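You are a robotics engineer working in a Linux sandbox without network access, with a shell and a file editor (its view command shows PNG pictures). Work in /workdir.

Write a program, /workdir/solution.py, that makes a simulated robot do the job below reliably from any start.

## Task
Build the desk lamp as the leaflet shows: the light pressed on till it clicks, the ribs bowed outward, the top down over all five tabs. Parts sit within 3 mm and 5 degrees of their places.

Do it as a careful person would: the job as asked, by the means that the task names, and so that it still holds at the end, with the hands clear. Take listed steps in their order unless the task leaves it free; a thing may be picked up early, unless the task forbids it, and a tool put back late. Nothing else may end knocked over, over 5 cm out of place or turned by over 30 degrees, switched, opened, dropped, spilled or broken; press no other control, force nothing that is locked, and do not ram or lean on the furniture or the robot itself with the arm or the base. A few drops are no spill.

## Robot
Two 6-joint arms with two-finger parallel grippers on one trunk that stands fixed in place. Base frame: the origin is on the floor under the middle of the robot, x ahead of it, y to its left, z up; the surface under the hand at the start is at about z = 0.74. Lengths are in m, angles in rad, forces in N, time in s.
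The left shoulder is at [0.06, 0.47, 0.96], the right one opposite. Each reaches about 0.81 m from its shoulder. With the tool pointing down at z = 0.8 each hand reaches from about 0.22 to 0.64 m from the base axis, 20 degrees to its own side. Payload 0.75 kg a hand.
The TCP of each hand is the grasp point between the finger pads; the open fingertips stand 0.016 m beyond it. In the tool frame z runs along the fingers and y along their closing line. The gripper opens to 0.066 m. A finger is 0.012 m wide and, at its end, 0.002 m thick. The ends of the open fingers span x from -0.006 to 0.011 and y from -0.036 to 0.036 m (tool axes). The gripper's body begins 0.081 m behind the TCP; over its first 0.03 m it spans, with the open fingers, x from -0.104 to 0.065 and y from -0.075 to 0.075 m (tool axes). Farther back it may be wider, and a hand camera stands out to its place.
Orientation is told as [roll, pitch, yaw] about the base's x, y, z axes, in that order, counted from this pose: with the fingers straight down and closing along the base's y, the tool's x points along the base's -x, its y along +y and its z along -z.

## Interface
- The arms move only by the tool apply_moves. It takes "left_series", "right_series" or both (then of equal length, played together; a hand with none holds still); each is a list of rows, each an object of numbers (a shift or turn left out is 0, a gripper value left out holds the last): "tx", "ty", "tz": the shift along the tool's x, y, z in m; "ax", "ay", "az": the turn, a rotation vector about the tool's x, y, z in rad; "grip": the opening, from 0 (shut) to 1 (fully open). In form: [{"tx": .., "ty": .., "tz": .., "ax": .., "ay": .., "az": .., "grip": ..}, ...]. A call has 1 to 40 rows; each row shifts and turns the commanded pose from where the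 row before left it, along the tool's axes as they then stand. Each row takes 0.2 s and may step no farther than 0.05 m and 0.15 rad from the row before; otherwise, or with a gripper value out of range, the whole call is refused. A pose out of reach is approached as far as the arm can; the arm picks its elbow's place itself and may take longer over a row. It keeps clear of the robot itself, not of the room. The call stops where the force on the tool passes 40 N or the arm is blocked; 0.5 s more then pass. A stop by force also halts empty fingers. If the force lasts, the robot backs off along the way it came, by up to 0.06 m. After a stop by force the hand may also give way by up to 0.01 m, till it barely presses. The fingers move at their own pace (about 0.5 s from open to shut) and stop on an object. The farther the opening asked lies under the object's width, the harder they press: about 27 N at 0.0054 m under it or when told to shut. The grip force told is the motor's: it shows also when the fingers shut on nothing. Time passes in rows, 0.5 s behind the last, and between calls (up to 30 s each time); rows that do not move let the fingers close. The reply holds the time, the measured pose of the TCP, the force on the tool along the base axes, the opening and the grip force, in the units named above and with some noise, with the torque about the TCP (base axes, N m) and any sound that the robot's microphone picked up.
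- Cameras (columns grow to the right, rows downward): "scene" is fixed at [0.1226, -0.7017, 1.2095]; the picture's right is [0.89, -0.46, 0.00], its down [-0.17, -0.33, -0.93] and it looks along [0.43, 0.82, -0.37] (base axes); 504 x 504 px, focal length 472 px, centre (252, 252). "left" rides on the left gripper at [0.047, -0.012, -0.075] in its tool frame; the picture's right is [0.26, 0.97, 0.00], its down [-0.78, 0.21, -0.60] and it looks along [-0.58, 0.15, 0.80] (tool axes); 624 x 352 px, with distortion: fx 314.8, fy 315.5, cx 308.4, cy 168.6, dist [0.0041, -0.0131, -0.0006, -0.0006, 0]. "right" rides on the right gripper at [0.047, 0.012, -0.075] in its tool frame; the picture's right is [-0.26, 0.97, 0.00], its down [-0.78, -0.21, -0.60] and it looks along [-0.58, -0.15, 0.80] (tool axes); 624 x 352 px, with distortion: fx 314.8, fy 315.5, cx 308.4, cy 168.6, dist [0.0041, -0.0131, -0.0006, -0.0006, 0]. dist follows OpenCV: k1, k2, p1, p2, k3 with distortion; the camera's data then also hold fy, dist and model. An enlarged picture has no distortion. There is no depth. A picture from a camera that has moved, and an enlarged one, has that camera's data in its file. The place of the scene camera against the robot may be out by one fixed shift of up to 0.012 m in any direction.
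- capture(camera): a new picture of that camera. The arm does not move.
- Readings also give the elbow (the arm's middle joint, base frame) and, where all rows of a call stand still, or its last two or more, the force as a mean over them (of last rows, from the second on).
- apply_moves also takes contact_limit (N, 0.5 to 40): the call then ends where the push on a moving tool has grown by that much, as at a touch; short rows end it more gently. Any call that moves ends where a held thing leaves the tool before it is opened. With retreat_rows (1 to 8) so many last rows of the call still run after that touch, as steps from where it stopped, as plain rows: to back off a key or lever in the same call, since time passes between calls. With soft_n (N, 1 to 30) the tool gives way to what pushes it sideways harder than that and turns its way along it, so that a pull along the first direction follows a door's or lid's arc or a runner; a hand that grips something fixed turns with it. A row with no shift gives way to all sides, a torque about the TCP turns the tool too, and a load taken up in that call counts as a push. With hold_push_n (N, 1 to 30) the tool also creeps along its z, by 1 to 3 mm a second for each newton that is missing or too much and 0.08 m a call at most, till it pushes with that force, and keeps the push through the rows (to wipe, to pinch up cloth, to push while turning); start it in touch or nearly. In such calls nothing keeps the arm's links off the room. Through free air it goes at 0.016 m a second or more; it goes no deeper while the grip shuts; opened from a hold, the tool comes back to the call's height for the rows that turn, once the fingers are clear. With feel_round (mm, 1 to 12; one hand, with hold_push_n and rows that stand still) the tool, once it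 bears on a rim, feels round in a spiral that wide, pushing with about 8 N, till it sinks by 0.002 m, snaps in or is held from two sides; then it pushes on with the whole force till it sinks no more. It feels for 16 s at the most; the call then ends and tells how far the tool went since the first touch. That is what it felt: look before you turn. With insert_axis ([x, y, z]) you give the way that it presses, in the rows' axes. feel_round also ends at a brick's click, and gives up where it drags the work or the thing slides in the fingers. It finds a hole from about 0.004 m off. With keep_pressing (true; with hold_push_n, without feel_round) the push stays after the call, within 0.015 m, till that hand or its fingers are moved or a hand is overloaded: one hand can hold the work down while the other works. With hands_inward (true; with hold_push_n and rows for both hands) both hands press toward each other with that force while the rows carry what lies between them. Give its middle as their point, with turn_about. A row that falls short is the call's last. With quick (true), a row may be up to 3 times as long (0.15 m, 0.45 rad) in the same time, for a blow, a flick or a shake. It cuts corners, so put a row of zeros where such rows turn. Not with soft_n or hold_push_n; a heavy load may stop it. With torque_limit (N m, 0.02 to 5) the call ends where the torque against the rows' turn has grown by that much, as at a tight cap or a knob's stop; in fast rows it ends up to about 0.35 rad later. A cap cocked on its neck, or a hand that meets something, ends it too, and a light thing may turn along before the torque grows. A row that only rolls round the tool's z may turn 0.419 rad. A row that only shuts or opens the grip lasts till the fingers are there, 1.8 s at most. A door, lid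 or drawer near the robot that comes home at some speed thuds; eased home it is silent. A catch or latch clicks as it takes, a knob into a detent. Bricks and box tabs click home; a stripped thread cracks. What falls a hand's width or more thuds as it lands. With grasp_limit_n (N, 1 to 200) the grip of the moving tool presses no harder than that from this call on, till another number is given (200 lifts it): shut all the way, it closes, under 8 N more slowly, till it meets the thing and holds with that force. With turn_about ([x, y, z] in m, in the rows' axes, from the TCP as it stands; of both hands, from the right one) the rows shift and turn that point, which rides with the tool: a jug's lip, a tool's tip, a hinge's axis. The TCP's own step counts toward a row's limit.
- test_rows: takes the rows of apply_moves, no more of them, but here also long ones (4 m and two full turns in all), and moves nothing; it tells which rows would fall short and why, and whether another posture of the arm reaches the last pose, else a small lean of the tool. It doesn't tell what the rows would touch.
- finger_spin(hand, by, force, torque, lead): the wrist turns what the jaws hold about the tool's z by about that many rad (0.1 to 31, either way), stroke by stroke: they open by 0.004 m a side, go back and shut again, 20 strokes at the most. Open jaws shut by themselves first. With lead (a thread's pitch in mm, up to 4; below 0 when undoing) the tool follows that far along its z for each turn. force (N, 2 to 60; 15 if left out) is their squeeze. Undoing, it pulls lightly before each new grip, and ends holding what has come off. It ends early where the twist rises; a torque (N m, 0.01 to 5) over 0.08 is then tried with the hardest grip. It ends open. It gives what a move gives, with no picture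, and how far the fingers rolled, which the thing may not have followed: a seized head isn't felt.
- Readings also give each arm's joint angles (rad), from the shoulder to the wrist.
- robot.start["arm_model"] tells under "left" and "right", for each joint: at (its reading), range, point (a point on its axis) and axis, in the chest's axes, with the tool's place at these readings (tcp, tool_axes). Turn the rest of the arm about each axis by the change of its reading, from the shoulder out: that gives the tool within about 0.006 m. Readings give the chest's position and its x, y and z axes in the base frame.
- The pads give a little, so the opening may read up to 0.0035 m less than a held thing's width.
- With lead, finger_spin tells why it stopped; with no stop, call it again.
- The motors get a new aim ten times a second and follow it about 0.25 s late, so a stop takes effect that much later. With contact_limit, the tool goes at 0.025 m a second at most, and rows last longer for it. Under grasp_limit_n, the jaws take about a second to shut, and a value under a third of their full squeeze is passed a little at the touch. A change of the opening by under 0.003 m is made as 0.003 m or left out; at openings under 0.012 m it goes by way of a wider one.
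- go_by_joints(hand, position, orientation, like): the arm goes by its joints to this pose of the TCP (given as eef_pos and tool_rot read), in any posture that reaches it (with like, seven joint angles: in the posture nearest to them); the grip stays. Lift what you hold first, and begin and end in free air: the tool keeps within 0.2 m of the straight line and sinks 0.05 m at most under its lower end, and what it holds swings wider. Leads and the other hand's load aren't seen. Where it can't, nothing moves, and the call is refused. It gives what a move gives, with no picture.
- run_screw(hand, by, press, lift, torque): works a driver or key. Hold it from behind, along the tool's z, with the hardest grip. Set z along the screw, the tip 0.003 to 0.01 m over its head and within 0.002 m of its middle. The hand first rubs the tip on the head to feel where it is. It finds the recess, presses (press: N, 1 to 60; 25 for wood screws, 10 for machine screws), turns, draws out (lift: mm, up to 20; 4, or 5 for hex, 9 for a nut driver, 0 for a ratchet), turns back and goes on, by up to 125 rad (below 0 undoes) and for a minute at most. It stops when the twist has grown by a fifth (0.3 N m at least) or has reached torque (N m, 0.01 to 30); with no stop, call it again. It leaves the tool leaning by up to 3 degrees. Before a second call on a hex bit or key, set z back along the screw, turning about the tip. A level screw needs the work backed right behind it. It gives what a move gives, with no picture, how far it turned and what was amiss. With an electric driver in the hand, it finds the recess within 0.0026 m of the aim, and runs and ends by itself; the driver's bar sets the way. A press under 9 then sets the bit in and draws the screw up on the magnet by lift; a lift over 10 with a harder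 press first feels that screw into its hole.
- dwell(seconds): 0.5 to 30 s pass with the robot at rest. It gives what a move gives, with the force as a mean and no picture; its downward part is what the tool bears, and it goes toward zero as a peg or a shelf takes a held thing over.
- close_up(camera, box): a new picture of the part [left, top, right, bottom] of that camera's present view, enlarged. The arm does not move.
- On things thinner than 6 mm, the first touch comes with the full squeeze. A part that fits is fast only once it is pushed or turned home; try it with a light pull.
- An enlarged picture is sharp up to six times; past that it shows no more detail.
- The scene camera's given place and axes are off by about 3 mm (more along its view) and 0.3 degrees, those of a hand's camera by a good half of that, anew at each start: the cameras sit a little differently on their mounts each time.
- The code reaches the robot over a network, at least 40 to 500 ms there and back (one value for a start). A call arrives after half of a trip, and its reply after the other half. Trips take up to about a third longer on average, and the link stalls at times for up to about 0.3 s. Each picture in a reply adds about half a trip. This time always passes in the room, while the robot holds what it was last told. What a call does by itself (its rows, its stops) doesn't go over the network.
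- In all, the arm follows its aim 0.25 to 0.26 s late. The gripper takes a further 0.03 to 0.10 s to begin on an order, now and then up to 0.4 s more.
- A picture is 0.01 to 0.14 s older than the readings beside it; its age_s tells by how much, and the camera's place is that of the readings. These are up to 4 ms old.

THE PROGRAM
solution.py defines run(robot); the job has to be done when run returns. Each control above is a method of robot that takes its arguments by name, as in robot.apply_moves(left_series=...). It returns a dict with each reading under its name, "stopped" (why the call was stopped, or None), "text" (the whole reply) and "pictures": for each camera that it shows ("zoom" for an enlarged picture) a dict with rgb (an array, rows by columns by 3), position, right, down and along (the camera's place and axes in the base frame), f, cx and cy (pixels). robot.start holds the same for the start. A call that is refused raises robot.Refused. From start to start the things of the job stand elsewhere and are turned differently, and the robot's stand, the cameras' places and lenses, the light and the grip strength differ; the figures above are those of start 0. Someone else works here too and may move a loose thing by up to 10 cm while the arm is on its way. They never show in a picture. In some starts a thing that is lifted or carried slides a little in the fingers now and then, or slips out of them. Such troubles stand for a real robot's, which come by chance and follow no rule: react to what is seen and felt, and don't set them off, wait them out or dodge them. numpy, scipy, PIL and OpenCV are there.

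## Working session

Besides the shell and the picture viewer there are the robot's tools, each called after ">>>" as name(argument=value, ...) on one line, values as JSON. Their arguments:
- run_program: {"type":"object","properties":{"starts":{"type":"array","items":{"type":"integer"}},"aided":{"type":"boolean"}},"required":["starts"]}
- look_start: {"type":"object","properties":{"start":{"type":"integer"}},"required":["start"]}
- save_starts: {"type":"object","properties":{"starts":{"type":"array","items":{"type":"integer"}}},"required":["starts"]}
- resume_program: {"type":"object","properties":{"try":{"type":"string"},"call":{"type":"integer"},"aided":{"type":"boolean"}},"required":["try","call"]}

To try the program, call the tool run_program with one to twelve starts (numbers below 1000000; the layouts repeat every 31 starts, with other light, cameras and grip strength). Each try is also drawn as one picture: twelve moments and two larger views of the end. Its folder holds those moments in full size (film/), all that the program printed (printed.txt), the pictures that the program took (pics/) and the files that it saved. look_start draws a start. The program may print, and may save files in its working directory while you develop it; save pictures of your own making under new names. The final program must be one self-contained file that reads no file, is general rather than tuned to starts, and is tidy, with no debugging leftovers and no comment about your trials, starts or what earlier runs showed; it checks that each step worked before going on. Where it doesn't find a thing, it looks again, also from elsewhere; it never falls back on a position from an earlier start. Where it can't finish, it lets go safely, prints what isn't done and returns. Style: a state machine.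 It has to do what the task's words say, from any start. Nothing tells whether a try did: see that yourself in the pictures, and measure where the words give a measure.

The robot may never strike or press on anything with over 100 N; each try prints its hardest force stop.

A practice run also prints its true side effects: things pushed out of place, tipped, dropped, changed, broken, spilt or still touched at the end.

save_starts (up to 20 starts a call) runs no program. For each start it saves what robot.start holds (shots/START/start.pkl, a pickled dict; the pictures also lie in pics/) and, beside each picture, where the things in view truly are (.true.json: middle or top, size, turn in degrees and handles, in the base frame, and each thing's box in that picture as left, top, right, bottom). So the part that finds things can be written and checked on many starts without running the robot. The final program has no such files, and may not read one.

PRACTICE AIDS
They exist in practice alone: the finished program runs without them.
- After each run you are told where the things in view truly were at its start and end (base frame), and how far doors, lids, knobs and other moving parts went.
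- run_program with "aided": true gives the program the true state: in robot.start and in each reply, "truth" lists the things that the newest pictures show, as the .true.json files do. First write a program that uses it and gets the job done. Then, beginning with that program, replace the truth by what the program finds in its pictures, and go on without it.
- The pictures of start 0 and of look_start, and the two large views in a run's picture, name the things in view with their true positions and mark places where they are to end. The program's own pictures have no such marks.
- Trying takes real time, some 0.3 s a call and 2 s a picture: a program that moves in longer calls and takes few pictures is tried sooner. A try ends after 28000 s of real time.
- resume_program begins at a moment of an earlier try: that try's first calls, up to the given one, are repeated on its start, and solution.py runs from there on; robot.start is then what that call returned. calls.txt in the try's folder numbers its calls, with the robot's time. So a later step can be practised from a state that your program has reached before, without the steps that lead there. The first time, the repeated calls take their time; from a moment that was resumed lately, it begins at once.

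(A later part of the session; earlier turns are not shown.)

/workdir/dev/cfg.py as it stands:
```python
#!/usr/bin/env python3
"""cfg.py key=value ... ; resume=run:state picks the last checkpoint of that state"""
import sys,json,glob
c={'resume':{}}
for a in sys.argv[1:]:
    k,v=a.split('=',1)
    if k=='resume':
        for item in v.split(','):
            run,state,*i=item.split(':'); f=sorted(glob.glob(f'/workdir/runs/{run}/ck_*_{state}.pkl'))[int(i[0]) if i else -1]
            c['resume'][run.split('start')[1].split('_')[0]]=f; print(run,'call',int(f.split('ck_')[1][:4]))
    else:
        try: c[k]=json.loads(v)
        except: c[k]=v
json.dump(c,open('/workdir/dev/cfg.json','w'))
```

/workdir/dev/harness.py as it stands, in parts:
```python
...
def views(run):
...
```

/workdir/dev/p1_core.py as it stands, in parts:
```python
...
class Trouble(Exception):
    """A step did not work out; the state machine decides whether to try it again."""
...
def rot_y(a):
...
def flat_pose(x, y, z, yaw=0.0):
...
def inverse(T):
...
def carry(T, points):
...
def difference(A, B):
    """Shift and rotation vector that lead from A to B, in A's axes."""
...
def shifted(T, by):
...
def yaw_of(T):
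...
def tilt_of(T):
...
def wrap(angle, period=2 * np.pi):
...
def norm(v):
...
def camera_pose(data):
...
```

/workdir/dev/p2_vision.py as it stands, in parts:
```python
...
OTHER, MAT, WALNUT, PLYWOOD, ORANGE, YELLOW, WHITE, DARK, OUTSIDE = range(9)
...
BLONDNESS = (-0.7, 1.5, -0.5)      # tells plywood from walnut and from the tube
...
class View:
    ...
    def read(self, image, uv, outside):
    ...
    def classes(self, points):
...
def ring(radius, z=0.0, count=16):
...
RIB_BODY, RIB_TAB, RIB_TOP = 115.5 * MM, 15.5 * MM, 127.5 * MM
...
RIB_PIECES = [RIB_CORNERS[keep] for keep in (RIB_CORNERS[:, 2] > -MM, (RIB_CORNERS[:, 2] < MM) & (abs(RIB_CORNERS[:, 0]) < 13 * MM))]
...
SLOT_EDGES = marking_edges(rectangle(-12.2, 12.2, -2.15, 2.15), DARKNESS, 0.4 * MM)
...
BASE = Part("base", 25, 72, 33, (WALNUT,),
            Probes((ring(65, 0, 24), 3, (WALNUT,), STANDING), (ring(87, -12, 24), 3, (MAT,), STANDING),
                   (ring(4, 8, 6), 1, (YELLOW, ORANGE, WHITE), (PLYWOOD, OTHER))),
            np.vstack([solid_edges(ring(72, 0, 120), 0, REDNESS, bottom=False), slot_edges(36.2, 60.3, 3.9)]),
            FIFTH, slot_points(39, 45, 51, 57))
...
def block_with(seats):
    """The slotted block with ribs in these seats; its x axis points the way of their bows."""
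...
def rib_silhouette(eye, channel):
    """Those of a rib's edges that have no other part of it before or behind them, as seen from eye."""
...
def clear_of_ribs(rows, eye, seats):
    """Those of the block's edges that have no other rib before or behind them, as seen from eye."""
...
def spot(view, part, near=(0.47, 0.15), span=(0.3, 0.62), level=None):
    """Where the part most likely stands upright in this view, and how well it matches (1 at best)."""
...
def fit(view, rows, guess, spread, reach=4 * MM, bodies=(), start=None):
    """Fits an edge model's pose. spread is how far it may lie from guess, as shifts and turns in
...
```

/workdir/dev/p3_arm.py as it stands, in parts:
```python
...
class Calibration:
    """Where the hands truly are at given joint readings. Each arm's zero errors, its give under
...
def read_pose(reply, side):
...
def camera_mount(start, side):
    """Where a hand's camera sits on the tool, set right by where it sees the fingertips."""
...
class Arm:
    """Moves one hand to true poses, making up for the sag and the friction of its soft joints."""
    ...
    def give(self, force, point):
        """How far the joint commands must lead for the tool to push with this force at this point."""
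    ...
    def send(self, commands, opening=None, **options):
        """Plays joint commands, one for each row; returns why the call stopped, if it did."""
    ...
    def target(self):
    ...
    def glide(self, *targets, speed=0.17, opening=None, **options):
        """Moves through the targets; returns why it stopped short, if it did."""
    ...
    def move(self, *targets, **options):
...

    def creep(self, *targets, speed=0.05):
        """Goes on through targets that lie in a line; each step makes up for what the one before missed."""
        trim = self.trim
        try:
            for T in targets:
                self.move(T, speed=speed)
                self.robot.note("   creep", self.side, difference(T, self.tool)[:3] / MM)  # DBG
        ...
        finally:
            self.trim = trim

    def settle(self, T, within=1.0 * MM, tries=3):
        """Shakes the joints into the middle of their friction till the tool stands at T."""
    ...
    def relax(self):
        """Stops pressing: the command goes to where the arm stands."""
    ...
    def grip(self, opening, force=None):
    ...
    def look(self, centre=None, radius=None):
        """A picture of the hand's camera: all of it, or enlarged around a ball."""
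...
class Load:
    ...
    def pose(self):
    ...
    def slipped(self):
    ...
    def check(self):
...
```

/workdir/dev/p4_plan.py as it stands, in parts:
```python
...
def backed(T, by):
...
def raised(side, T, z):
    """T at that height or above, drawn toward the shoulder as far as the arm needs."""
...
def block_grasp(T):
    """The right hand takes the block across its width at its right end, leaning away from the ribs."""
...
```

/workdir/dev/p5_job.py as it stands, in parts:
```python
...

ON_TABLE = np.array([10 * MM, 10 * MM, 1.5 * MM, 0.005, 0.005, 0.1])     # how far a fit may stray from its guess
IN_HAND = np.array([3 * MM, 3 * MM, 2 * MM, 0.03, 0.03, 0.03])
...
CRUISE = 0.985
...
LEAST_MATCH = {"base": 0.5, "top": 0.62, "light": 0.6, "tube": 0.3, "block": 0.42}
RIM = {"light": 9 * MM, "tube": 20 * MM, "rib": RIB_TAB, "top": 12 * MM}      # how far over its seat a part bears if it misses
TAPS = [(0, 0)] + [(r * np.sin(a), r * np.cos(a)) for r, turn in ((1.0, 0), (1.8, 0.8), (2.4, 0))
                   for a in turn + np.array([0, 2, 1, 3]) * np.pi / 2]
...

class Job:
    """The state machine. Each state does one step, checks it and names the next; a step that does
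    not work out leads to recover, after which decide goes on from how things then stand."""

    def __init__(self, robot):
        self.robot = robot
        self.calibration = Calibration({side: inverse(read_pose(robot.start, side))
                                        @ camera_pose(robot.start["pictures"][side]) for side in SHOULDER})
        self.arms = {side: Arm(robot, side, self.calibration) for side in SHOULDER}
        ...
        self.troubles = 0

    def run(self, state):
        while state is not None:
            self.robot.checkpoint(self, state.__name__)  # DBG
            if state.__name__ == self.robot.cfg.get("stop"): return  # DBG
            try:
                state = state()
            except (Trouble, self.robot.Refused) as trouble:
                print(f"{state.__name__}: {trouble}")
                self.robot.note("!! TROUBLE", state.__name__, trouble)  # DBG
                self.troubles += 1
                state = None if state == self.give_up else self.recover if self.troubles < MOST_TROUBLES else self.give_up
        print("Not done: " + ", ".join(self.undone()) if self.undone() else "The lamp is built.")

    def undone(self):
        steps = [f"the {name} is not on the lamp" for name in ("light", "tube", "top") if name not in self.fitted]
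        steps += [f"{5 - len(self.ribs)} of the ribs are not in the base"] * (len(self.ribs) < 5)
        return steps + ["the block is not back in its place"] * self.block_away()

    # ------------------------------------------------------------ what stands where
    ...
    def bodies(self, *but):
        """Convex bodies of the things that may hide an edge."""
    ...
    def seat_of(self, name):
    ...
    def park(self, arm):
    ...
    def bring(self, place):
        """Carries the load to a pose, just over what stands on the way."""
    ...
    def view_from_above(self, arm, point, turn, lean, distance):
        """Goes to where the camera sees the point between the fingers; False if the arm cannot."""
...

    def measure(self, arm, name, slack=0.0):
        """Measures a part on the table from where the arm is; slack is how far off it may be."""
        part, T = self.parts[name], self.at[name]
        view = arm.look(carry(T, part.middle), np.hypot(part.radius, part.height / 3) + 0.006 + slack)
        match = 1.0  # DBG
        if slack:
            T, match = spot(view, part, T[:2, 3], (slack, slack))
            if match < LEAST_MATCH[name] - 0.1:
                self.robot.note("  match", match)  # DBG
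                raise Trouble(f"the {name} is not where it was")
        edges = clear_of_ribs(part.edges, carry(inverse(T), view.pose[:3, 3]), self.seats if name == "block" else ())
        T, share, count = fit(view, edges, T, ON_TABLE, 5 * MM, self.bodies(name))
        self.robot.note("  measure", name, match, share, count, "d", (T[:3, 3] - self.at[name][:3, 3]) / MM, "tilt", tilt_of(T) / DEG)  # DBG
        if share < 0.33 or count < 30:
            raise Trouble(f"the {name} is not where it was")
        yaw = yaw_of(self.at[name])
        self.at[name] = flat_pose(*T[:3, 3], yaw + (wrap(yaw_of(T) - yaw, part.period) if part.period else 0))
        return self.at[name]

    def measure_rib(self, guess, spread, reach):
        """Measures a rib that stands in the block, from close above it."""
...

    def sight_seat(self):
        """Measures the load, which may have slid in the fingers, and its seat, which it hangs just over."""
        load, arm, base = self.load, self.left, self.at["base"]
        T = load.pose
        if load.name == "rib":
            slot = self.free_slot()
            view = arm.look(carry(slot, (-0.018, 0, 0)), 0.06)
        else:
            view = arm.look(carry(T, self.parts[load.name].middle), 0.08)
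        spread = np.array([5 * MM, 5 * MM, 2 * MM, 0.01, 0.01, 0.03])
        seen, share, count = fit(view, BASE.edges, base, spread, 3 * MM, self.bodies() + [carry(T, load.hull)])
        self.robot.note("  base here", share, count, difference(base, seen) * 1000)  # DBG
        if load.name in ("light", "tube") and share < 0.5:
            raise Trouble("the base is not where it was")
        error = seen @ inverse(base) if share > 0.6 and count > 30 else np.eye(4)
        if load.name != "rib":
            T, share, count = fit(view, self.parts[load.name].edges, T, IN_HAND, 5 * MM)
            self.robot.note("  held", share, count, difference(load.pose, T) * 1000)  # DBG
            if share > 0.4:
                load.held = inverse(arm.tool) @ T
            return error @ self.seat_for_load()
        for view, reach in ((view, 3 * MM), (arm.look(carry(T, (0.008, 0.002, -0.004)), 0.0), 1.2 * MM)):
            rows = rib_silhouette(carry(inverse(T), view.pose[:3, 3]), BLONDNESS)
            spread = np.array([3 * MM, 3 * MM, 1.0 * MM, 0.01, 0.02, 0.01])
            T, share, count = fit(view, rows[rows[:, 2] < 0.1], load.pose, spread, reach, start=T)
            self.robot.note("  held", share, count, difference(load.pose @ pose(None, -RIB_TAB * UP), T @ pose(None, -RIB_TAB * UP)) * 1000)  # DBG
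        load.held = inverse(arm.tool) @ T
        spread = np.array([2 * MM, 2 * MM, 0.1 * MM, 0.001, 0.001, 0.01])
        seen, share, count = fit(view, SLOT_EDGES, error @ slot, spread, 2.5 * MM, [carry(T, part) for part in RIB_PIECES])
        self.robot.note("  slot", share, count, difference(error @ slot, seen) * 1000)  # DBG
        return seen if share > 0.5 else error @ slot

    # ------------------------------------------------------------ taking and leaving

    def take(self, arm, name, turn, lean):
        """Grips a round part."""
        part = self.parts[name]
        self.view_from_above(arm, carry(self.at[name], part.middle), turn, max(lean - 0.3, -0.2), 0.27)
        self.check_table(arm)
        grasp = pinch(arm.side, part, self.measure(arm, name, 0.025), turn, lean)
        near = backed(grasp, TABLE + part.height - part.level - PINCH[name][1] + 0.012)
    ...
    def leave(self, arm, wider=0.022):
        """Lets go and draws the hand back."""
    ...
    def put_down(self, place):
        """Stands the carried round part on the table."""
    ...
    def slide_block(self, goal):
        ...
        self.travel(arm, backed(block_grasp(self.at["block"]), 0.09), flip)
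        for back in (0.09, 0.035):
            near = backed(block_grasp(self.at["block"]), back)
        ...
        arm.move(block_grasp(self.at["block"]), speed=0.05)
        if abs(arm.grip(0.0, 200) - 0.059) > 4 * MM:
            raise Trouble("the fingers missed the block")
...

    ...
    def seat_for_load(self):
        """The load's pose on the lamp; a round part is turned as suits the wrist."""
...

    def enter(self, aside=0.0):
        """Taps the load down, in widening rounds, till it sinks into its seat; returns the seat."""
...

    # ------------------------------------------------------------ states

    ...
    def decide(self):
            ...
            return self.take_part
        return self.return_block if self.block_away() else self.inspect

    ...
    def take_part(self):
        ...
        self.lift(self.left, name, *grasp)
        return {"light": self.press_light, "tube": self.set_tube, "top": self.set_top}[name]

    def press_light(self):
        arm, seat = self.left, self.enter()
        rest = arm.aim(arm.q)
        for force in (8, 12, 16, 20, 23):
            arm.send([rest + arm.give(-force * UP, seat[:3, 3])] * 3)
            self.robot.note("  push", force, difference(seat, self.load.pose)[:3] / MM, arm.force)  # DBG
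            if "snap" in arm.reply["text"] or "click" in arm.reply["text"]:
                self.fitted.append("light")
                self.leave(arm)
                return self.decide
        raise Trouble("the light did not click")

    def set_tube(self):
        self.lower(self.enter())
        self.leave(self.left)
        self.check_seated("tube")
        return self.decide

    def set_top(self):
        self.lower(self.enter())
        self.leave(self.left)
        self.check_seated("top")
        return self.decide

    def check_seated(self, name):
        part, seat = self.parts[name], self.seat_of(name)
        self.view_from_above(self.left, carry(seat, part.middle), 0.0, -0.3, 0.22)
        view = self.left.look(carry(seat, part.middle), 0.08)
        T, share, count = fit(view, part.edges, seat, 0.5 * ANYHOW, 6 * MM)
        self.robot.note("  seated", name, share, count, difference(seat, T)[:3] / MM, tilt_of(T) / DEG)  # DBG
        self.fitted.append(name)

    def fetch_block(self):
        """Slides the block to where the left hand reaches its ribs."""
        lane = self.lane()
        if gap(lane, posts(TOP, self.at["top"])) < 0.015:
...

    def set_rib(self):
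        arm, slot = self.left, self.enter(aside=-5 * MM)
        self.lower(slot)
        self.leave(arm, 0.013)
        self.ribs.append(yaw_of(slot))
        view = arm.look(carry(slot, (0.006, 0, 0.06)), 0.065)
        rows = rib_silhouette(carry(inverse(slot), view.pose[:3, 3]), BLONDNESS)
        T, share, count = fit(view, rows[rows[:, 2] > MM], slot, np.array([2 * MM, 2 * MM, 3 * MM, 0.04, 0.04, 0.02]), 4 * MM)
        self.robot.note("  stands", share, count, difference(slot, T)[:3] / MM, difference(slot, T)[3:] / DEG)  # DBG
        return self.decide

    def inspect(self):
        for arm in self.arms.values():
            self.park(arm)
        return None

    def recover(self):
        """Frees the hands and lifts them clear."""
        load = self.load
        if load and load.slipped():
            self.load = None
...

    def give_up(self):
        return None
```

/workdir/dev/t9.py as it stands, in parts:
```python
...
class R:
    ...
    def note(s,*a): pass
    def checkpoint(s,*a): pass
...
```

```bash
cd /workdir/dev; python3 - <<'E'
s=open('p5_job.py').read()
def rep(a,b,cnt=1):
    global s
    assert s.count(a)>=1,a
    s=s.replace(a,b)
def between_(a,b,new):
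    global s
    i=s.index(a); j=s.index(b,i); s=s[:i]+new+s[j:]
rep("""Calibration({side: inverse(read_pose(robot.start, side))
                                        @ camera_pose(robot.start["pictures"][side]) for side in SHOULDER})""","Calibration({side: camera_mount(robot.start, side) for side in SHOULDER})")
between_("ON_TABLE =","ANYHOW","""FROM_AFAR = np.array([10 * MM, 10 * MM, 0.3 * MM, 0.003, 0.003, 0.1])     # how far a fit may stray from its guess
CLOSE_BY = np.array([10 * MM, 10 * MM, 1.5 * MM, 0.005, 0.005, 0.1])
IN_HAND = np.array([3 * MM, 3 * MM, 4 * MM, 0.01, 0.01, 0.03])
""")
between_("TAPS =","\n\nclass Job","""TAPS = [0.6 * MM * np.sqrt(k) * np.array([np.sin(2.4 * k), np.cos(2.4 * k)]) for k in range(14)]
MOST_TROUBLES, MOST_STEPS = 12, 120
""")
between_("    def run(self","    def undone","""    def run(self, state):
        steps = 0
        while state is not None:
            self.robot.checkpoint(self, state.__name__)  # DBG
            if state.__name__ == self.robot.cfg.get("stop"): return  # DBG
            steps += 1
            if state != self.give_up and (self.troubles > MOST_TROUBLES or steps > MOST_STEPS):
                state = self.give_up
            try:
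                state = state()
            except (Trouble, self.robot.Refused) as trouble:
                print(f"{state.__name__}: {trouble}")
                self.robot.note("!! TROUBLE", state.__name__, trouble)  # DBG
                self.troubles += 1
                state = None if state == self.give_up else self.recover
        print("Not done: " + ", ".join(self.undone()) if self.undone() else "The lamp is built.")

""")
rep("""        return norm(self.at["block"][:2, 3] - self.block_home[:2, 3]) > 0.02 or \\
            abs(wrap(yaw_of(self.at["block"]) - yaw_of(self.block_home), np.pi)) > 0.2""",
"""        off = difference(self.block_home, self.at["block"])
        return bool(norm(off[:2]) > 0.02 or abs(wrap(off[5], np.pi)) > 0.2)""")
between_("    def measure(self","    def measure_rib",'''    def measure(self, arm, name, slack=0.0):
        """Measures a standing part from where the arm is; slack is how far off it may be."""
        part, before = self.parts[name], self.at[name]
        view = arm.look(carry(before, part.middle), np.hypot(part.radius, part.height / 3) + 0.006 + slack)
        spotted, match = spot(view, part, before[:2, 3], (slack + 0.015,) * 2, before[2, 3])
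        guesses = [before] + [spotted] * int(match > LEAST_MATCH[name] - 0.1)
        edges = clear_of_ribs(part.edges, carry(inverse(before), view.pose[:3, 3]), self.seats if name == "block" else ())
        fits = [fit(view, edges, T, FROM_AFAR if slack else CLOSE_BY, 5 * MM, self.bodies(name)) for T in guesses]
        T, share, count = max(fits, key=lambda result: result[2])
        self.robot.note("  measure", name, match, np.array([f[1] for f in fits]), count, "d", (T[:3, 3] - before[:3, 3]) / MM, "tilt", tilt_of(T) / DEG)  # DBG
        if count < 30 or share < (0.2 if len(guesses) > 1 else 0.5):
            raise Trouble(f"the {name} is not where it was")
        yaw = yaw_of(before) + (wrap(yaw_of(T) - yaw_of(before), part.period) if part.period else 0)
        self.at[name] = flat_pose(*T[:2, 3], before[2, 3], yaw)
        return flat_pose(*T[:3, 3], yaw)

''')
between_("    def sight_seat(self","    # ------------------------------------------------------------ taking",'''    def sight_seat(self):
        """Measures the load, which may have slid in the fingers, and its seat, which it hangs just over."""
        load, arm, base, seat = self.load, self.left, self.at["base"], self.seat_for_load()
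        if load.name == "rib":
            view = arm.look(carry(seat, (-0.018, 0, 0)), 0.06)
        else:
            view = arm.look(carry(load.pose, self.parts[load.name].middle), 0.08)
        spread = np.array([5 * MM, 5 * MM, 2 * MM, 0.01, 0.01, 0.03])
        seen, share, count = fit(view, BASE.edges, base, spread, 3 * MM, self.bodies() + [carry(load.pose, load.hull)])
        self.robot.note("  base here", share, count, difference(base, seen) * 1000)  # DBG
        if load.name != "top" and share < 0.4:
            raise Trouble("the base is not where it was")
        if share > 0.6 and count > 30:
            seat = seen @ inverse(base) @ seat
        if load.name == "rib":
            return self.sight_rib(view, seat)
        T, share, count = fit(view, self.parts[load.name].edges, load.pose, IN_HAND, 6 * MM)
        self.robot.note("  held", share, count, difference(load.pose, T) * 1000)  # DBG
        if share > 0.4:
            load.held = inverse(arm.tool) @ T
        return seat

    def sight_rib(self, view, slot):
        """Measures the carried rib, which may have swung in the fingers, and the slot beside its tab."""
        load, arm = self.load, self.left
        spread = np.array([3 * MM, 3 * MM, 1.0 * MM, 0.01, 0.02, 0.01])

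        def measured(picture, guess, reach):
            rows = rib_silhouette(carry(inverse(guess), picture.pose[:3, 3]), BLONDNESS)
            return fit(picture, rows[rows[:, 2] < 0.1], guess, spread, reach)

        T, share, count = measured(view, load.pose, 3 * MM)
        self.robot.note("  held", share, count, difference(load.pose @ pose(None, -RIB_TAB * UP), T @ pose(None, -RIB_TAB * UP)) * 1000)  # DBG
        if share < 0.6:
            swung = [arm.tool @ pose(rot_y(pitch)) @ inverse(arm.tool) @ load.pose for pitch in np.arange(-0.4, 0.41, 0.04)]
            T, share, count = max((measured(view, guess, 3 * MM) for guess in swung), key=lambda result: result[2])
            self.robot.note("  swung", share, count, difference(load.pose, T) * 1000)  # DBG
        view = arm.look(carry(T, (0.008, 0.002, -0.004)), 0.0)
        T, share, count = measured(view, T, 1.2 * MM)
        self.robot.note("  held", share, count, difference(load.pose @ pose(None, -RIB_TAB * UP), T @ pose(None, -RIB_TAB * UP)) * 1000)  # DBG
        if share > 0.5:
            load.held = inverse(arm.tool) @ T
        spread = np.array([2 * MM, 2 * MM, 0.1 * MM, 0.001, 0.001, 0.01])
        seen, share, count = fit(view, SLOT_EDGES, slot, spread, 2.5 * MM, [carry(T, piece) for piece in RIB_PIECES])
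        self.robot.note("  slot", share, count, difference(slot, seen) * 1000)  # DBG
        return seen if share > 0.5 else slot

''')
between_('''        for back in (0.09, 0.035):''','''        if abs(arm.grip(0.0, 200) - 0.059)''','''
        def approach():
            for back in (0.065, 0.045, 0.03, 0.018, 0.0):
                yield backed(block_grasp(self.measure(arm, "block") if back > 0.02 else self.at["block"]), back)

        arm.creep(approach())
''')
between_("    def enter(self","    # ------------------------------------------------------------ states",'''    def aims(self):
        """Hangs the load just over its seat, again and again, and yields the place that it is aimed at."""
        load, arm, rim = self.load, self.left, RIM[self.load.name]
        aim, aside = self.seat_for_load(), (0.008, -0.005) if load.name == "rib" else (0.0, 0.0)
        self.bring(aim @ flat_pose(aside[0], 0, rim + 0.022))
        for x, y in TAPS:
            arm.move(aim @ flat_pose(0, aside[1], rim + 0.011) @ inverse(load.held), speed=0.05)
            load.check()
            aim = self.sight_seat() @ flat_pose(x, y, 0)
            over = shifted(aim, (rim + 0.006) * UP) @ inverse(load.held)
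            arm.move(over, speed=0.05)
            arm.settle(over, 1.0 * MM, 2)
            yield aim
        raise Trouble(f"the {load.name} would not go into its place")

    def sink(self, aim, height):
        """Lowers the load toward this height over its aim; returns the height at which it stays."""
        self.left.glide(shifted(aim, height * UP) @ inverse(self.load.held), speed=0.025)
        self.load.check()
        off = difference(aim, self.load.pose)
        self.robot.note("  sink", height / MM, off[:3] / MM, off[3:] / DEG, self.left.force)  # DBG
        return off[2]

    def enters(self, aim):
        """Whether the load, lowered gently, sinks past the rim of its seat."""
        rim = RIM[self.load.name]
        height = self.sink(aim, rim - 5 * MM)
        if height > rim + MM and self.load.name == "rib":
            self.load.held = self.load.held @ pose(None, (rim - 2 * MM - height) * UP)
        return height < rim and self.sink(aim, rim - 9 * MM) < rim - 5.5 * MM

''')
between_("    def press_light(self","    def fetch_block",'''    def press_light(self):
        arm = self.left
        for aim in self.aims():
            self.sink(aim, RIM["light"] - 6 * MM)
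            rest = arm.aim(arm.q)
            for force in (8, 12, 16, 20, 23):
                arm.send([rest + arm.give(-force * UP, aim[:3, 3])] * 3)
                self.robot.note("  push", force, difference(aim, self.load.pose)[:3] / MM, arm.force)  # DBG
                if "snap" in arm.reply["text"] or "click" in arm.reply["text"]:
                    self.fitted.append("light")
                    self.leave(arm)
                    return self.decide
                self.load.check()

    def set_round(self):
        """Lowers the tube over the light, or the top over the tabs."""
        name = self.load.name
        for aim in self.aims():
            if self.enters(aim) and (self.sink(aim, -3.5 * MM) < 2.5 * MM or self.sink(aim, -8 * MM) < 4 * MM):
                self.leave(self.left)
                self.check_seated(name)
                return self.decide

    def check_seated(self, name):
        part, seat = self.parts[name], self.seat_of(name)
        self.view_from_above(self.left, carry(seat, part.middle), 0.0, -0.3, 0.22)
        view = self.left.look(carry(seat, part.middle), 0.08)
        T, share, count = fit(view, part.edges, seat, np.array([3 * MM, 3 * MM, 0.01, 0.01, 0.01, 0.03]), 6 * MM)
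        tabs = view.classes(carry(T, ring(44, 3, 5))) == PLYWOOD
        self.robot.note("  seated", name, share, count, difference(seat, T)[:3] / MM, tilt_of(T) / DEG, view.classes(carry(T, ring(44, 3, 5))), view.classes(carry(T, ring(44, 5.5, 5))))  # DBG
        if share < 0.4 or norm(difference(seat, T)[:3]) > 7 * MM:
            raise Trouble(f"the {name} does not sit in its place")
        self.fitted.append(name)

''')
rep('''{"light": self.press_light, "tube": self.set_tube, "top": self.set_top}[name]''','''self.press_light if name == "light" else self.set_round''')
between_("    def set_rib(self","    def recover",'''    def set_rib(self):
        arm = self.left
        slot = next(aim for aim in self.aims() if self.enters(aim) and self.sink(aim, -3 * MM) < 10 * MM
                    and norm(difference(aim, self.load.pose)[:2]) < 6 * MM)
        self.leave(arm, 0.013)
        view = arm.look(carry(slot, (0.006, 0, 0.06)), 0.065)
        rows = rib_silhouette(carry(inverse(slot), view.pose[:3, 3]), BLONDNESS)
        T, share, count = fit(view, rows[rows[:, 2] > MM], slot, np.array([2 * MM, 2 * MM, 3 * MM, 0.04, 0.04, 0.02]), 4 * MM)
        self.robot.note("  stands", share, count, difference(slot, T)[:3] / MM, difference(slot, T)[3:] / DEG)  # DBG
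        if share < 0.5:
            raise Trouble("the rib does not stand in its slot")
        self.ribs.append(yaw_of(slot))
        return self.decide

    def finish(self):
        for arm in self.arms.values():
            self.park(arm)
        return None

''')
rep("self.inspect","self.finish")
between_("    def recover(self","    def give_up",'''    def free_hands(self):
        """Opens the empty hands and lifts them clear."""
        for arm in self.arms.values():
            if self.load and self.load.arm is arm:
                continue
            if arm.target[2, 3] < CRUISE - 0.02:
                arm.relax()
                arm.grip(arm.width + 0.018)
                arm.glide(raised(arm.side, arm.target, CRUISE), speed=0.1)
            arm.grip(Arm.OPENING)

    def recover(self):
        load = self.load
        if load and load.slipped():
            self.load = None
        elif load and load.name == "rib":
            load.arm.move(raised("left", load.arm.target, 1.03))
            return self.set_rib
        elif load:
            self.put_down(load.origin)
        self.free_hands()
        return self.survey

''')
s=s[:s.index("    def give_up")]+'''    def give_up(self):
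        """Stands what is carried where it came from and takes the hands away."""
        if self.load and not self.load.slipped():
            self.put_down(self.load.origin)
        self.load = None
        self.free_hands()
        return None
'''
open('p5_job.py','w').write(s)
s=open('p3_arm.py').read()
rep("def creep(self, *targets, speed=0.05)","def creep(self, targets, speed=0.05)")
open('p3_arm.py','w').write(s)
E
python3 -c "import p5_job"; ./cfg.py; cat t12.py | head -30; ls /workdir/runs | tail -30
```

```text
from p5_job import *
import harness,dbg,glob,sys,pickle
np.set_printoptions(suppress=True,linewidth=220,precision=2)
def uv(v,P):
    s=cv2.GaussianBlur(v.colour,(0,0),0.7); c=np.array([v.read(s[...,k],v.project(P),np.nan) for k in range(3)]).T
    ok=~v.read(v.hidden,v.project(P),True); c=c[ok]
    if len(c)<3: return np.full(3,np.nan)
    return np.median(np.c_[np.log(c[:,0]/c[:,1]),np.log(c[:,2]/c[:,1]),c.max(1)],axis=0)
for run in sorted(glob.glob('/workdir/runs/038*'))+sorted(glob.glob('/workdir/runs/026*'))+sorted(glob.glob('/workdir/runs/012*')):
    run=run.split('/')[-1]
    try: log,vs=harness.views(run)
    except Exception as e: continue
    for n,d in vs.items():
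        if d['side']!='left' or d['f']<350 or not d['truth']: continue
        t=[t for t in d['truth'] if t['name']=='shade tube']
        if not t or t[0]['centre'][2]>0.8: continue
        v=harness.view(d); T=flat_pose(*t[0]['centre'][:2],TABLE)
        c=v.project(carry(T,TUBE.middle))
        if norm(c-v.size/2)>60: continue
        T,sh,cnt=fit(v,TUBE.edges,T,ON_TABLE,8*MM)
        if sh<0.6: continue
        e=unit((v.pose[:3,3]-T[:3,3])*(1,1,0)); side=np.cross(UP,e)
        wall=lambda z:np.array([T[:3,3]+0.028*(e*np.cos(a)+side*np.sin(a))+z*UP for a in np.linspace(-.6,.6,7)])
        inner=np.array([T[:3,3]-0.025*(e*np.cos(a)+side*np.sin(a))+0.09*UP for a in np.linspace(-.6,.6,7)])
        print(run,n,'mat',d['mat'].round(),'rim',uv(v,carry(T,ring(26.5,111,24))),'hi',uv(v,wall(0.085)),'lo',uv(v,wall(0.02)),'in',uv(v,inner)); break
    for n,d in vs.items():
        t=[t for t in (d['truth'] or []) if t['name']=='lamp base']
        if d['side']=='left' and d['f']>400 and t:
            v=harness.view(d); print('      base',uv(v,carry(flat_pose(*t[0]['centre'][:2],BASE.level),ring(30,0,24)))); break
016_start5
017_start5
018_start5
019_start5
020_start5
021_start5
022_start5
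023_start5
024_start5
025_start5
026_start0
026_start12
026_start19
026_start5
027_start12
028_start12
029_start12
030_start12
031_start12
032_start12
033_start12
034_start12
035_start12
036_start12
037_start12
038_start1
038_start2
038_start3
038_start4
039_start2
```

```bash
cd /workdir/dev; python3 - <<'E'
s=open('p5_job.py').read()
s=s.replace("""            yield aim
        raise""","""            yield aim
            arm.move(over, speed=0.05)
        raise""")
open('p5_job.py','w').write(s)
E
cat > t16.py <<'E'
from p5_job import *
import harness,dbg,glob,sys,pickle
np.set_printoptions(suppress=True,linewidth=220,precision=2)
parts={"base": BASE, "light": PUCK, "tube": TUBE, "top": TOP, "block": block_with(range(5))}
for run in sys.argv[1:]:
    log,vs=harness.views(run); first=[harness.view(d) for d in list(vs.values())[:6]]
    truth={}
    for d in list(vs.values())[:12]:
        for t in d['truth'] or []: truth.setdefault(t['name'],t['centre'])
    out=[]
    for name,p in parts.items():
        r=[spot(v,p) for v in first]; c=np.array(truth.get(dbg.NAMES[name],(9,9,9)))
        good=[m for T,m in r if T is not None and norm(T[:2,3]-c[:2])<0.06]; bad=[m for T,m in r if T is not None and norm(T[:2,3]-c[:2])>=0.06]
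        out.append(f"{name} {np.round(sorted(good)[::-1][:2],2)} x{max(bad+[-1]):.2f}")
    print(run,' | '.join(out))
E
time python3 t16.py 038_start1 038_start2 038_start3 038_start4 026_start0 026_start12 026_start19 026_start5
```

```text
038_start1 base [1. 1.] x0.25 | light [0.96 0.94] x-0.33 | tube [0.64 0.58] x0.16 | top [1. 1.] x0.50 | block [0.79 0.55] x0.17
038_start2 base [1. 1.] x0.23 | light [1. 1.] x-1.00 | tube [0.69 0.66] x0.25 | top [1. 1.] x0.50 | block [0.85 0.44] x0.17
038_start3 base [0.98 0.43] x0.23 | light [1. 1.] x-1.00 | tube [0.75 0.73] x0.06 | top [1.   0.98] x0.48 | block [0.83 0.42] x0.21
038_start4 base [1. 1.] x0.39 | light [1. 1.] x-1.00 | tube [0.8  0.73] x0.08 | top [1.   0.98] x0.50 | block [0.5  0.37] x0.30
026_start0 base [1.   0.96] x0.29 | light [0.96 0.96] x-1.00 | tube [0.86 0.86] x0.16 | top [0.96 0.84] x0.50 | block [0.86 0.39] x0.13
026_start12 base [1.   0.96] x0.30 | light [1.   0.96] x-0.37 | tube [0.77 0.73] x0.16 | top [0.98 0.89] x0.65 | block [0.55 0.53] x0.24
026_start19 base [0.84 0.8 ] x0.23 | light [0.96 0.94] x-0.02 | tube [0.45 0.23] x0.17 | top [0.91 0.63] x0.50 | block [0.82 0.4 ] x0.15
026_start5 base [0.8  0.52] x0.79 | light [1. 1.] x0.79 | tube [0.64 0.62] x0.16 | top [0.93] x0.71 | block [0.7 0.3] x0.18
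real	2m14.196s
user	1m40.029s
sys	0m31.611s
```

>>> run_program(starts=[5,6,7,8,9,10,11,12,13,14,15,16], aided=true)

```text
start 5: the program ran to its end; ended at 695 s after 369 calls; force stops 0; side effects: none; picture: runs/040_start5/film.png
truly, at the start (base frame, m): lamp base middle [0.579, 0.13, 0.756], turned -130.0 degrees; shade tube middle [0.413, 0.049, 0.795], turned -73.0 degrees; plywood rib middle [0.3, -0.053, 0.816], turned -146.0 degrees; plywood rib middle [0.325, -0.091, 0.816], turned -146.0 degrees; plywood rib middle [0.351, -0.129, 0.816], turned -146.0 degrees; plywood rib middle [0.377, -0.167, 0.816], turned -146.0 degrees; plywood rib middle [0.403, -0.206, 0.816], turned -146.0 degrees; lamp top middle [0.457, 0.501, 0.753], turned -91.0 degrees; puck light middle [0.328, 0.219, 0.753], turned 13.0 degrees; slotted block middle [0.357, -0.126, 0.75], turned -56.0 degrees
truly, at the end (base frame, m): lamp base middle [0.432, 0.269, 0.756], turned -136.0 degrees; shade tube middle [0.431, 0.269, 0.82], turned -52.0 degrees; plywood rib middle [0.44, 0.215, 0.82], turned -82.0 degrees; plywood rib middle [0.383, 0.245, 0.82], turned -154.0 degrees; plywood rib middle [0.394, 0.309, 0.82], turned 134.0 degrees; plywood rib middle [0.458, 0.318, 0.82], turned 62.0 degrees; plywood rib middle [0.486, 0.259, 0.82], turned -10.0 degrees; lamp top middle [0.433, 0.269, 0.892], turned -136.0 degrees; slotted block middle [0.352, -0.126, 0.75], turned -56.0 degrees
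take_rib: the block is not where it was
The lamp is built.

start 6: the program ran to its end; ended at 1014 s after 576 calls; force stops 0; side effects: none; picture: runs/040_start6/film.png
truly, at the start (base frame, m): lamp base middle [0.619, 0.098, 0.756], turned 81.0 degrees; shade tube middle [0.385, 0.279, 0.795], turned -164.0 degrees; plywood rib middle [0.42, 0.099, 0.816], turned 148.0 degrees; plywood rib middle [0.396, 0.06, 0.816], turned 148.0 degrees; plywood rib middle [0.372, 0.021, 0.816], turned 148.0 degrees; plywood rib middle [0.348, -0.018, 0.816], turned 148.0 degrees; plywood rib middle [0.323, -0.057, 0.816], turned 148.0 degrees; lamp top middle [0.591, 0.643, 0.753], turned 50.0 degrees; puck light middle [0.271, 0.311, 0.753], turned -42.0 degrees; slotted block middle [0.378, 0.018, 0.75], turned -122.0 degrees
truly, at the end (base frame, m): lamp base middle [0.476, 0.339, 0.756], turned 104.0 degrees; shade tube middle [0.477, 0.339, 0.82], turned -151.0 degrees; plywood rib middle [0.42, 0.099, 0.816], turned 148.0 degrees; plywood rib middle [0.396, 0.06, 0.816], turned 148.0 degrees; plywood rib middle [0.372, 0.021, 0.816], turned 148.0 degrees; plywood rib middle [0.348, -0.018, 0.816], turned 148.0 degrees; plywood rib middle [0.323, -0.057, 0.816], turned 148.0 degrees; lamp top middle [0.591, 0.643, 0.753], turned 50.0 degrees; slotted block middle [0.378, 0.018, 0.75], turned -122.0 degrees
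place_base: the base is not where it was
survey: the block is not to be seen
place_base: the base is not where it was
fetch_block: the fingers missed the block
survey: the block is not to be seen
fetch_block: the fingers missed the block
fetch_block: the fingers missed the block
survey: the block is not to be seen
fetch_block: the fingers missed the block
fetch_block: the fingers missed the block
survey: the block is not to be seen
fetch_block: the fingers missed the block
fetch_block: the fingers missed the block
Not done: the top is not on the lamp, 5 of the ribs are not in the base

start 7: the program ran to its end; ended at 1226 s after 742 calls; force stops 0; side effects: none; picture: runs/040_start7/film.png
truly, at the start (base frame, m): lamp base middle [0.483, 0.012, 0.756], turned -84.0 degrees; shade tube middle [0.329, 0.025, 0.795], turned 179.0 degrees; plywood rib middle [0.512, -0.118, 0.816], turned -167.0 degrees; plywood rib middle [0.523, -0.162, 0.816], turned -167.0 degrees; plywood rib middle [0.533, -0.207, 0.816], turned -167.0 degrees; plywood rib middle [0.544, -0.252, 0.816], turned -167.0 degrees; plywood rib middle [0.554, -0.297, 0.816], turned -167.0 degrees; lamp top middle [0.405, 0.184, 0.753], turned -2.0 degrees; puck light middle [0.557, 0.141, 0.753], turned -127.0 degrees; slotted block middle [0.54, -0.206, 0.75], turned -77.0 degrees
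truly, at the end (base frame, m): lamp base middle [0.43, 0.224, 0.756], turned -105.0 degrees; shade tube middle [0.429, 0.224, 0.82], turned -157.0 degrees; plywood rib middle [0.3, 0.173, 0.816], turned -167.0 degrees; plywood rib middle [0.4, 0.178, 0.82], turned -122.0 degrees; plywood rib middle [0.376, 0.238, 0.82], turned 165.0 degrees; plywood rib middle [0.426, 0.278, 0.82], turned 93.0 degrees; plywood rib middle [0.48, 0.244, 0.82], turned 21.0 degrees; lamp top middle [0.556, 0.326, 0.753], turned 21.0 degrees; puck light middle [0.43, 0.224, 0.778], turned 158.0 degrees; slotted block middle [0.327, 0.085, 0.75], turned -77.0 degrees
place_base: the base is not where it was
place_base: the left arm was stopped: stopped in row 27 (left hand): the held thing left the tool; the commanded pose is now the measured one
take_rib: the rib is not where it was
study_base: the left camera did not see the base well enough
study_base: the left camera did not see the base well enough
study_base: the left camera did not see the base well enough
study_base: the left camera did not see the base well enough
study_base: the left camera did not see the base well enough
study_base: the left camera did not see the base well enough
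study_base: the left camera did not see the base well enough
study_base: the left camera did not see the base well enough
study_base: the left camera did not see the base well enough
study_base: the left camera did not see the base well enough
Not done: the top is not on the lamp, 1 of the ribs are not in the base, the block is not back in its place

start 8: the program ran to its end; ended at 744 s after 422 calls; force stops 0; side effects: none; picture: runs/040_start8/film.png
truly, at the start (base frame, m): lamp base middle [0.407, -0.032, 0.756], turned -63.0 degrees; shade tube middle [0.353, 0.183, 0.795], turned -128.0 degrees; plywood rib middle [0.56, -0.181, 0.816], turned 175.0 degrees; plywood rib middle [0.556, -0.227, 0.816], turned 175.0 degrees; plywood rib middle [0.553, -0.273, 0.816], turned 175.0 degrees; plywood rib middle [0.549, -0.318, 0.816], turned 175.0 degrees; plywood rib middle [0.545, -0.364, 0.816], turned 175.0 degrees; lamp top middle [0.509, 0.365, 0.753], turned 125.0 degrees; puck light middle [0.464, 0.155, 0.753], turned -118.0 degrees; slotted block middle [0.559, -0.273, 0.75], turned -95.0 degrees; leaflet middle [0.761, 0.048, 0.873], turned -95.0 degrees
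truly, at the end (base frame, m): lamp base middle [0.374, 0.273, 0.756], turned -64.0 degrees; shade tube middle [0.374, 0.273, 0.82], turned -114.0 degrees; plywood rib middle [0.382, 0.218, 0.82], turned -83.0 degrees; plywood rib middle [0.325, 0.249, 0.82], turned -154.0 degrees; plywood rib middle [0.337, 0.312, 0.82], turned 134.0 degrees; plywood rib middle [0.4, 0.321, 0.82], turned 61.0 degrees; plywood rib middle [0.428, 0.263, 0.82], turned -10.0 degrees; lamp top middle [0.375, 0.273, 0.892], turned 80.0 degrees; slotted block middle [0.56, -0.271, 0.75], turned -95.0 degrees
The lamp is built.

start 9: the program ran to its end; ended at 641 s after 384 calls; force stops 0; side effects: none; picture: runs/040_start9/film.png
truly, at the start (base frame, m): lamp base middle [0.594, 0.043, 0.756], turned -177.0 degrees; shade tube middle [0.472, 0.28, 0.795], turned 5.0 degrees; plywood rib middle [0.555, -0.095, 0.816], turned 177.0 degrees; plywood rib middle [0.552, -0.141, 0.816], turned 177.0 degrees; plywood rib middle [0.55, -0.186, 0.816], turned 177.0 degrees; plywood rib middle [0.547, -0.232, 0.816], turned 177.0 degrees; plywood rib middle [0.545, -0.278, 0.816], turned 177.0 degrees; lamp top middle [0.504, 0.479, 0.753], turned -94.0 degrees; puck light middle [0.377, 0.031, 0.753], turned 63.0 degrees; slotted block middle [0.557, -0.187, 0.75], turned -93.0 degrees
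truly, at the end (base frame, m): lamp base middle [0.459, 0.302, 0.756], turned -169.0 degrees; shade tube middle [0.459, 0.303, 0.82], turned 8.0 degrees; plywood rib middle [0.498, 0.265, 0.82], turned -43.0 degrees; plywood rib middle [0.435, 0.253, 0.82], turned -115.0 degrees; plywood rib middle [0.404, 0.309, 0.82], turned 173.0 degrees; plywood rib middle [0.448, 0.356, 0.82], turned 101.0 degrees; plywood rib middle [0.506, 0.329, 0.82], turned 29.0 degrees; lamp top middle [0.459, 0.302, 0.892], turned -97.0 degrees
The lamp is built.

start 10: the program ran to its end; ended at 804 s after 479 calls; force stops 0; side effects: none; picture: runs/040_start10/film.png
truly, at the start (base frame, m): lamp base middle [0.62, 0.093, 0.756], turned -130.0 degrees; shade tube middle [0.449, 0.012, 0.795], turned 98.0 degrees; plywood rib middle [0.509, -0.102, 0.816], turned 145.0 degrees; plywood rib middle [0.482, -0.14, 0.816], turned 145.0 degrees; plywood rib middle [0.456, -0.177, 0.816], turned 145.0 degrees; plywood rib middle [0.43, -0.215, 0.816], turned 145.0 degrees; plywood rib middle [0.403, -0.253, 0.816], turned 145.0 degrees; lamp top middle [0.422, 0.364, 0.753], turned -88.0 degrees; puck light middle [0.357, 0.179, 0.753], turned 96.0 degrees; slotted block middle [0.462, -0.181, 0.75], turned -125.0 degrees
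truly, at the end (base frame, m): lamp base middle [0.443, 0.269, 0.756], turned -128.0 degrees; shade tube middle [0.443, 0.269, 0.82], turned 120.0 degrees; plywood rib middle [0.458, 0.217, 0.82], turned -73.0 degrees; plywood rib middle [0.397, 0.239, 0.82], turned -146.0 degrees; plywood rib middle [0.399, 0.303, 0.82], turned 143.0 degrees; plywood rib middle [0.461, 0.321, 0.82], turned 70.0 degrees; plywood rib middle [0.497, 0.268, 0.82], turned -2.0 degrees; lamp top middle [0.443, 0.27, 0.892], turned -127.0 degrees; slotted block middle [0.464, -0.177, 0.75], turned -125.0 degrees
press_light: the base is not where it was
The lamp is built.

start 11: the program ran to its end; ended at 572 s after 359 calls; force stops 0; side effects: none; picture: runs/040_start11/film.png
truly, at the start (base frame, m): lamp base middle [0.561, 0.227, 0.756], turned 13.0 degrees; shade tube middle [0.522, 0.382, 0.795], turned 107.0 degrees; plywood rib middle [0.438, -0.014, 0.816], turned 176.0 degrees; plywood rib middle [0.435, -0.06, 0.816], turned 176.0 degrees; plywood rib middle [0.432, -0.106, 0.816], turned 176.0 degrees; plywood rib middle [0.428, -0.152, 0.816], turned 176.0 degrees; plywood rib middle [0.425, -0.197, 0.816], turned 176.0 degrees; lamp top middle [0.617, 0.521, 0.753], turned -34.0 degrees; puck light middle [0.338, 0.185, 0.753], turned -138.0 degrees; slotted block middle [0.438, -0.106, 0.75], turned -94.0 degrees
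truly, at the end (base frame, m): lamp base middle [0.445, 0.278, 0.756], turned 18.0 degrees; shade tube middle [0.445, 0.278, 0.82], turned 91.0 degrees; plywood rib middle [0.462, 0.226, 0.82], turned -72.0 degrees; plywood rib middle [0.4, 0.246, 0.82], turned -144.0 degrees; plywood rib middle [0.4, 0.31, 0.82], turned 144.0 degrees; plywood rib middle [0.461, 0.331, 0.82], turned 72.0 degrees; plywood rib middle [0.5, 0.278, 0.82], turned 0.0 degrees; lamp top middle [0.445, 0.278, 0.892], turned -126.0 degrees
The lamp is built.

start 12: the program ran to its end; ended at 947 s after 636 calls; force stops 0; side effects: none; picture: runs/040_start12/film.png
truly, at the start (base frame, m): lamp base middle [0.325, 0.133, 0.756], turned -176.0 degrees; shade tube middle [0.561, 0.191, 0.795], turned -163.0 degrees; plywood rib middle [0.501, 0.036, 0.816], turned 164.0 degrees; plywood rib middle [0.488, -0.009, 0.816], turned 164.0 degrees; plywood rib middle [0.475, -0.053, 0.816], turned 164.0 degrees; plywood rib middle [0.462, -0.097, 0.816], turned 164.0 degrees; plywood rib middle [0.449, -0.141, 0.816], turned 164.0 degrees; lamp top middle [0.673, 0.46, 0.753], turned -41.0 degrees; puck light middle [0.398, 0.263, 0.753], turned -61.0 degrees; slotted block middle [0.482, -0.055, 0.75], turned -106.0 degrees
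truly, at the end (base frame, m): lamp base middle [0.434, 0.289, 0.756], turned -178.0 degrees; shade tube middle [0.434, 0.29, 0.82], turned 102.0 degrees; plywood rib middle [0.468, 0.246, 0.82], turned -52.0 degrees; plywood rib middle [0.404, 0.244, 0.82], turned -124.0 degrees; plywood rib middle [0.381, 0.304, 0.82], turned 164.0 degrees; plywood rib middle [0.432, 0.344, 0.82], turned 92.0 degrees; plywood rib middle [0.485, 0.308, 0.82], turned 20.0 degrees; lamp top middle [0.588, 0.551, 0.753], turned -42.0 degrees; slotted block middle [0.366, 0.082, 0.75], turned -106.0 degrees
take_part: the top is not where it was
survey: the right camera did not see the base well enough
survey: the right camera did not see the base well enough
survey: the right camera did not see the base well enough
survey: the right camera did not see the base well enough
survey: the right camera did not see the base well enough
survey: the right camera did not see the base well enough
survey: the right camera did not see the base well enough
survey: the right camera did not see the base well enough
survey: the right camera did not see the base well enough
survey: the right camera did not see the base well enough
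survey: the right camera did not see the base well enough
survey: the right camera did not see the base well enough
Not done: the top is not on the lamp

start 13: the program ran to its end; ended at 781 s after 427 calls; force stops 0; side effects: none; picture: runs/040_start13/film.png
truly, at the start (base frame, m): lamp base middle [0.486, 0.075, 0.756], turned -142.0 degrees; shade tube middle [0.639, 0.291, 0.795], turned -35.0 degrees; plywood rib middle [0.451, -0.073, 0.816], turned 178.0 degrees; plywood rib middle [0.449, -0.119, 0.816], turned 178.0 degrees; plywood rib middle [0.448, -0.165, 0.816], turned 178.0 degrees; plywood rib middle [0.446, -0.211, 0.816], turned 178.0 degrees; plywood rib middle [0.445, -0.257, 0.816], turned 178.0 degrees; lamp top middle [0.462, 0.426, 0.753], turned -149.0 degrees; puck light middle [0.495, 0.265, 0.753], turned 123.0 degrees; slotted block middle [0.455, -0.166, 0.75], turned -92.0 degrees; leaflet middle [0.749, -0.028, 0.873], turned -87.0 degrees
truly, at the end (base frame, m): lamp base middle [0.431, 0.268, 0.756], turned -135.0 degrees; shade tube middle [0.431, 0.269, 0.82], turned -29.0 degrees; plywood rib middle [0.44, 0.214, 0.82], turned -81.0 degrees; plywood rib middle [0.383, 0.243, 0.82], turned -153.0 degrees; plywood rib middle [0.392, 0.306, 0.82], turned 135.0 degrees; plywood rib middle [0.456, 0.317, 0.82], turned 63.0 degrees; plywood rib middle [0.486, 0.26, 0.82], turned -9.0 degrees; lamp top middle [0.432, 0.268, 0.892], turned 153.0 degrees; slotted block middle [0.452, -0.161, 0.75], turned -91.0 degrees
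take_part: the tube is not where it was
The lamp is built.

start 14: the program ran to its end; ended at 677 s after 352 calls; force stops 0; side effects: none; picture: runs/040_start14/film.png
truly, at the start (base frame, m): lamp base middle [0.354, 0.109, 0.756], turned 115.0 degrees; shade tube middle [0.545, 0.229, 0.795], turned -22.0 degrees; plywood rib middle [0.476, -0.08, 0.816], turned -157.0 degrees; plywood rib middle [0.494, -0.122, 0.816], turned -157.0 degrees; plywood rib middle [0.512, -0.165, 0.816], turned -157.0 degrees; plywood rib middle [0.53, -0.207, 0.816], turned -157.0 degrees; plywood rib middle [0.548, -0.249, 0.816], turned -157.0 degrees; lamp top middle [0.489, 0.396, 0.753], turned -19.0 degrees; puck light middle [0.566, 0.125, 0.753], turned 74.0 degrees; slotted block middle [0.518, -0.162, 0.75], turned -67.0 degrees
truly, at the end (base frame, m): lamp base middle [0.428, 0.251, 0.756], turned 112.0 degrees; shade tube middle [0.428, 0.251, 0.82], turned -26.0 degrees; plywood rib middle [0.463, 0.209, 0.82], turned -50.0 degrees; plywood rib middle [0.399, 0.205, 0.82], turned -122.0 degrees; plywood rib middle [0.375, 0.265, 0.82], turned 166.0 degrees; plywood rib middle [0.425, 0.306, 0.82], turned 94.0 degrees; plywood rib middle [0.479, 0.271, 0.82], turned 22.0 degrees; lamp top middle [0.428, 0.251, 0.892], turned -104.0 degrees
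The lamp is built.

start 15: the program ran to its end; ended at 637 s after 398 calls; force stops 0; side effects: none; picture: runs/040_start15/film.png
truly, at the start (base frame, m): lamp base middle [0.415, 0.138, 0.756], turned -120.0 degrees; shade tube middle [0.419, 0.304, 0.795], turned -173.0 degrees; plywood rib middle [0.433, -0.004, 0.816], turned -175.0 degrees; plywood rib middle [0.437, -0.05, 0.816], turned -175.0 degrees; plywood rib middle [0.441, -0.096, 0.816], turned -175.0 degrees; plywood rib middle [0.445, -0.141, 0.816], turned -175.0 degrees; plywood rib middle [0.449, -0.187, 0.816], turned -175.0 degrees; lamp top middle [0.545, 0.4, 0.753], turned 162.0 degrees; puck light middle [0.594, 0.076, 0.753], turned -114.0 degrees; slotted block middle [0.448, -0.095, 0.75], turned -85.0 degrees
truly, at the end (base frame, m): lamp base middle [0.436, 0.258, 0.756], turned -124.0 degrees; shade tube middle [0.437, 0.258, 0.82], turned -176.0 degrees; plywood rib middle [0.455, 0.207, 0.82], turned -70.0 degrees; plywood rib middle [0.393, 0.225, 0.82], turned -142.0 degrees; plywood rib middle [0.391, 0.289, 0.82], turned 146.0 degrees; plywood rib middle [0.452, 0.311, 0.82], turned 74.0 degrees; plywood rib middle [0.491, 0.26, 0.82], turned 2.0 degrees; lamp top middle [0.437, 0.258, 0.892], turned 164.0 degrees
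place_base: the tube is not where it was
The lamp is built.

start 16: the program ran to its end; ended at 852 s after 588 calls; force stops 0; side effects: none; picture: runs/040_start16/film.png
truly, at the start (base frame, m): lamp base middle [0.5, 0.259, 0.756], turned 81.0 degrees; shade tube middle [0.345, 0.314, 0.795], turned 9.0 degrees; plywood rib middle [0.465, 0.089, 0.816], turned 153.0 degrees; plywood rib middle [0.444, 0.049, 0.816], turned 153.0 degrees; plywood rib middle [0.423, 0.008, 0.816], turned 153.0 degrees; plywood rib middle [0.402, -0.033, 0.816], turned 153.0 degrees; plywood rib middle [0.381, -0.074, 0.816], turned 153.0 degrees; lamp top middle [0.39, 0.558, 0.753], turned 164.0 degrees; puck light middle [0.579, 0.116, 0.753], turned 154.0 degrees; slotted block middle [0.429, 0.005, 0.75], turned -117.0 degrees
truly, at the end (base frame, m): lamp base middle [0.473, 0.289, 0.756], turned 84.0 degrees; shade tube middle [0.474, 0.289, 0.82], turned 11.0 degrees; plywood rib middle [0.485, 0.235, 0.82], turned -78.0 degrees; plywood rib middle [0.426, 0.262, 0.82], turned -150.0 degrees; plywood rib middle [0.433, 0.325, 0.82], turned 138.0 degrees; plywood rib middle [0.495, 0.339, 0.82], turned 66.0 degrees; plywood rib middle [0.528, 0.284, 0.82], turned -6.0 degrees; lamp top middle [0.474, 0.289, 0.892], turned 156.0 degrees; slotted block middle [0.41, 0.089, 0.75], turned -119.0 degrees
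return_block: the right arm cannot slide the block
return_block: the right arm cannot slide the block
return_block: the right arm cannot slide the block
return_block: the right arm cannot slide the block
return_block: the right arm cannot slide the block
return_block: the right arm cannot slide the block
return_block: the right arm cannot slide the block
return_block: the right arm cannot slide the block
return_block: the right arm cannot slide the block
return_block: the right arm cannot slide the block
return_block: the right arm cannot slide the block
return_block: the right arm cannot slide the block
return_block: the right arm cannot slide the block
Not done: the block is not back in its place
```

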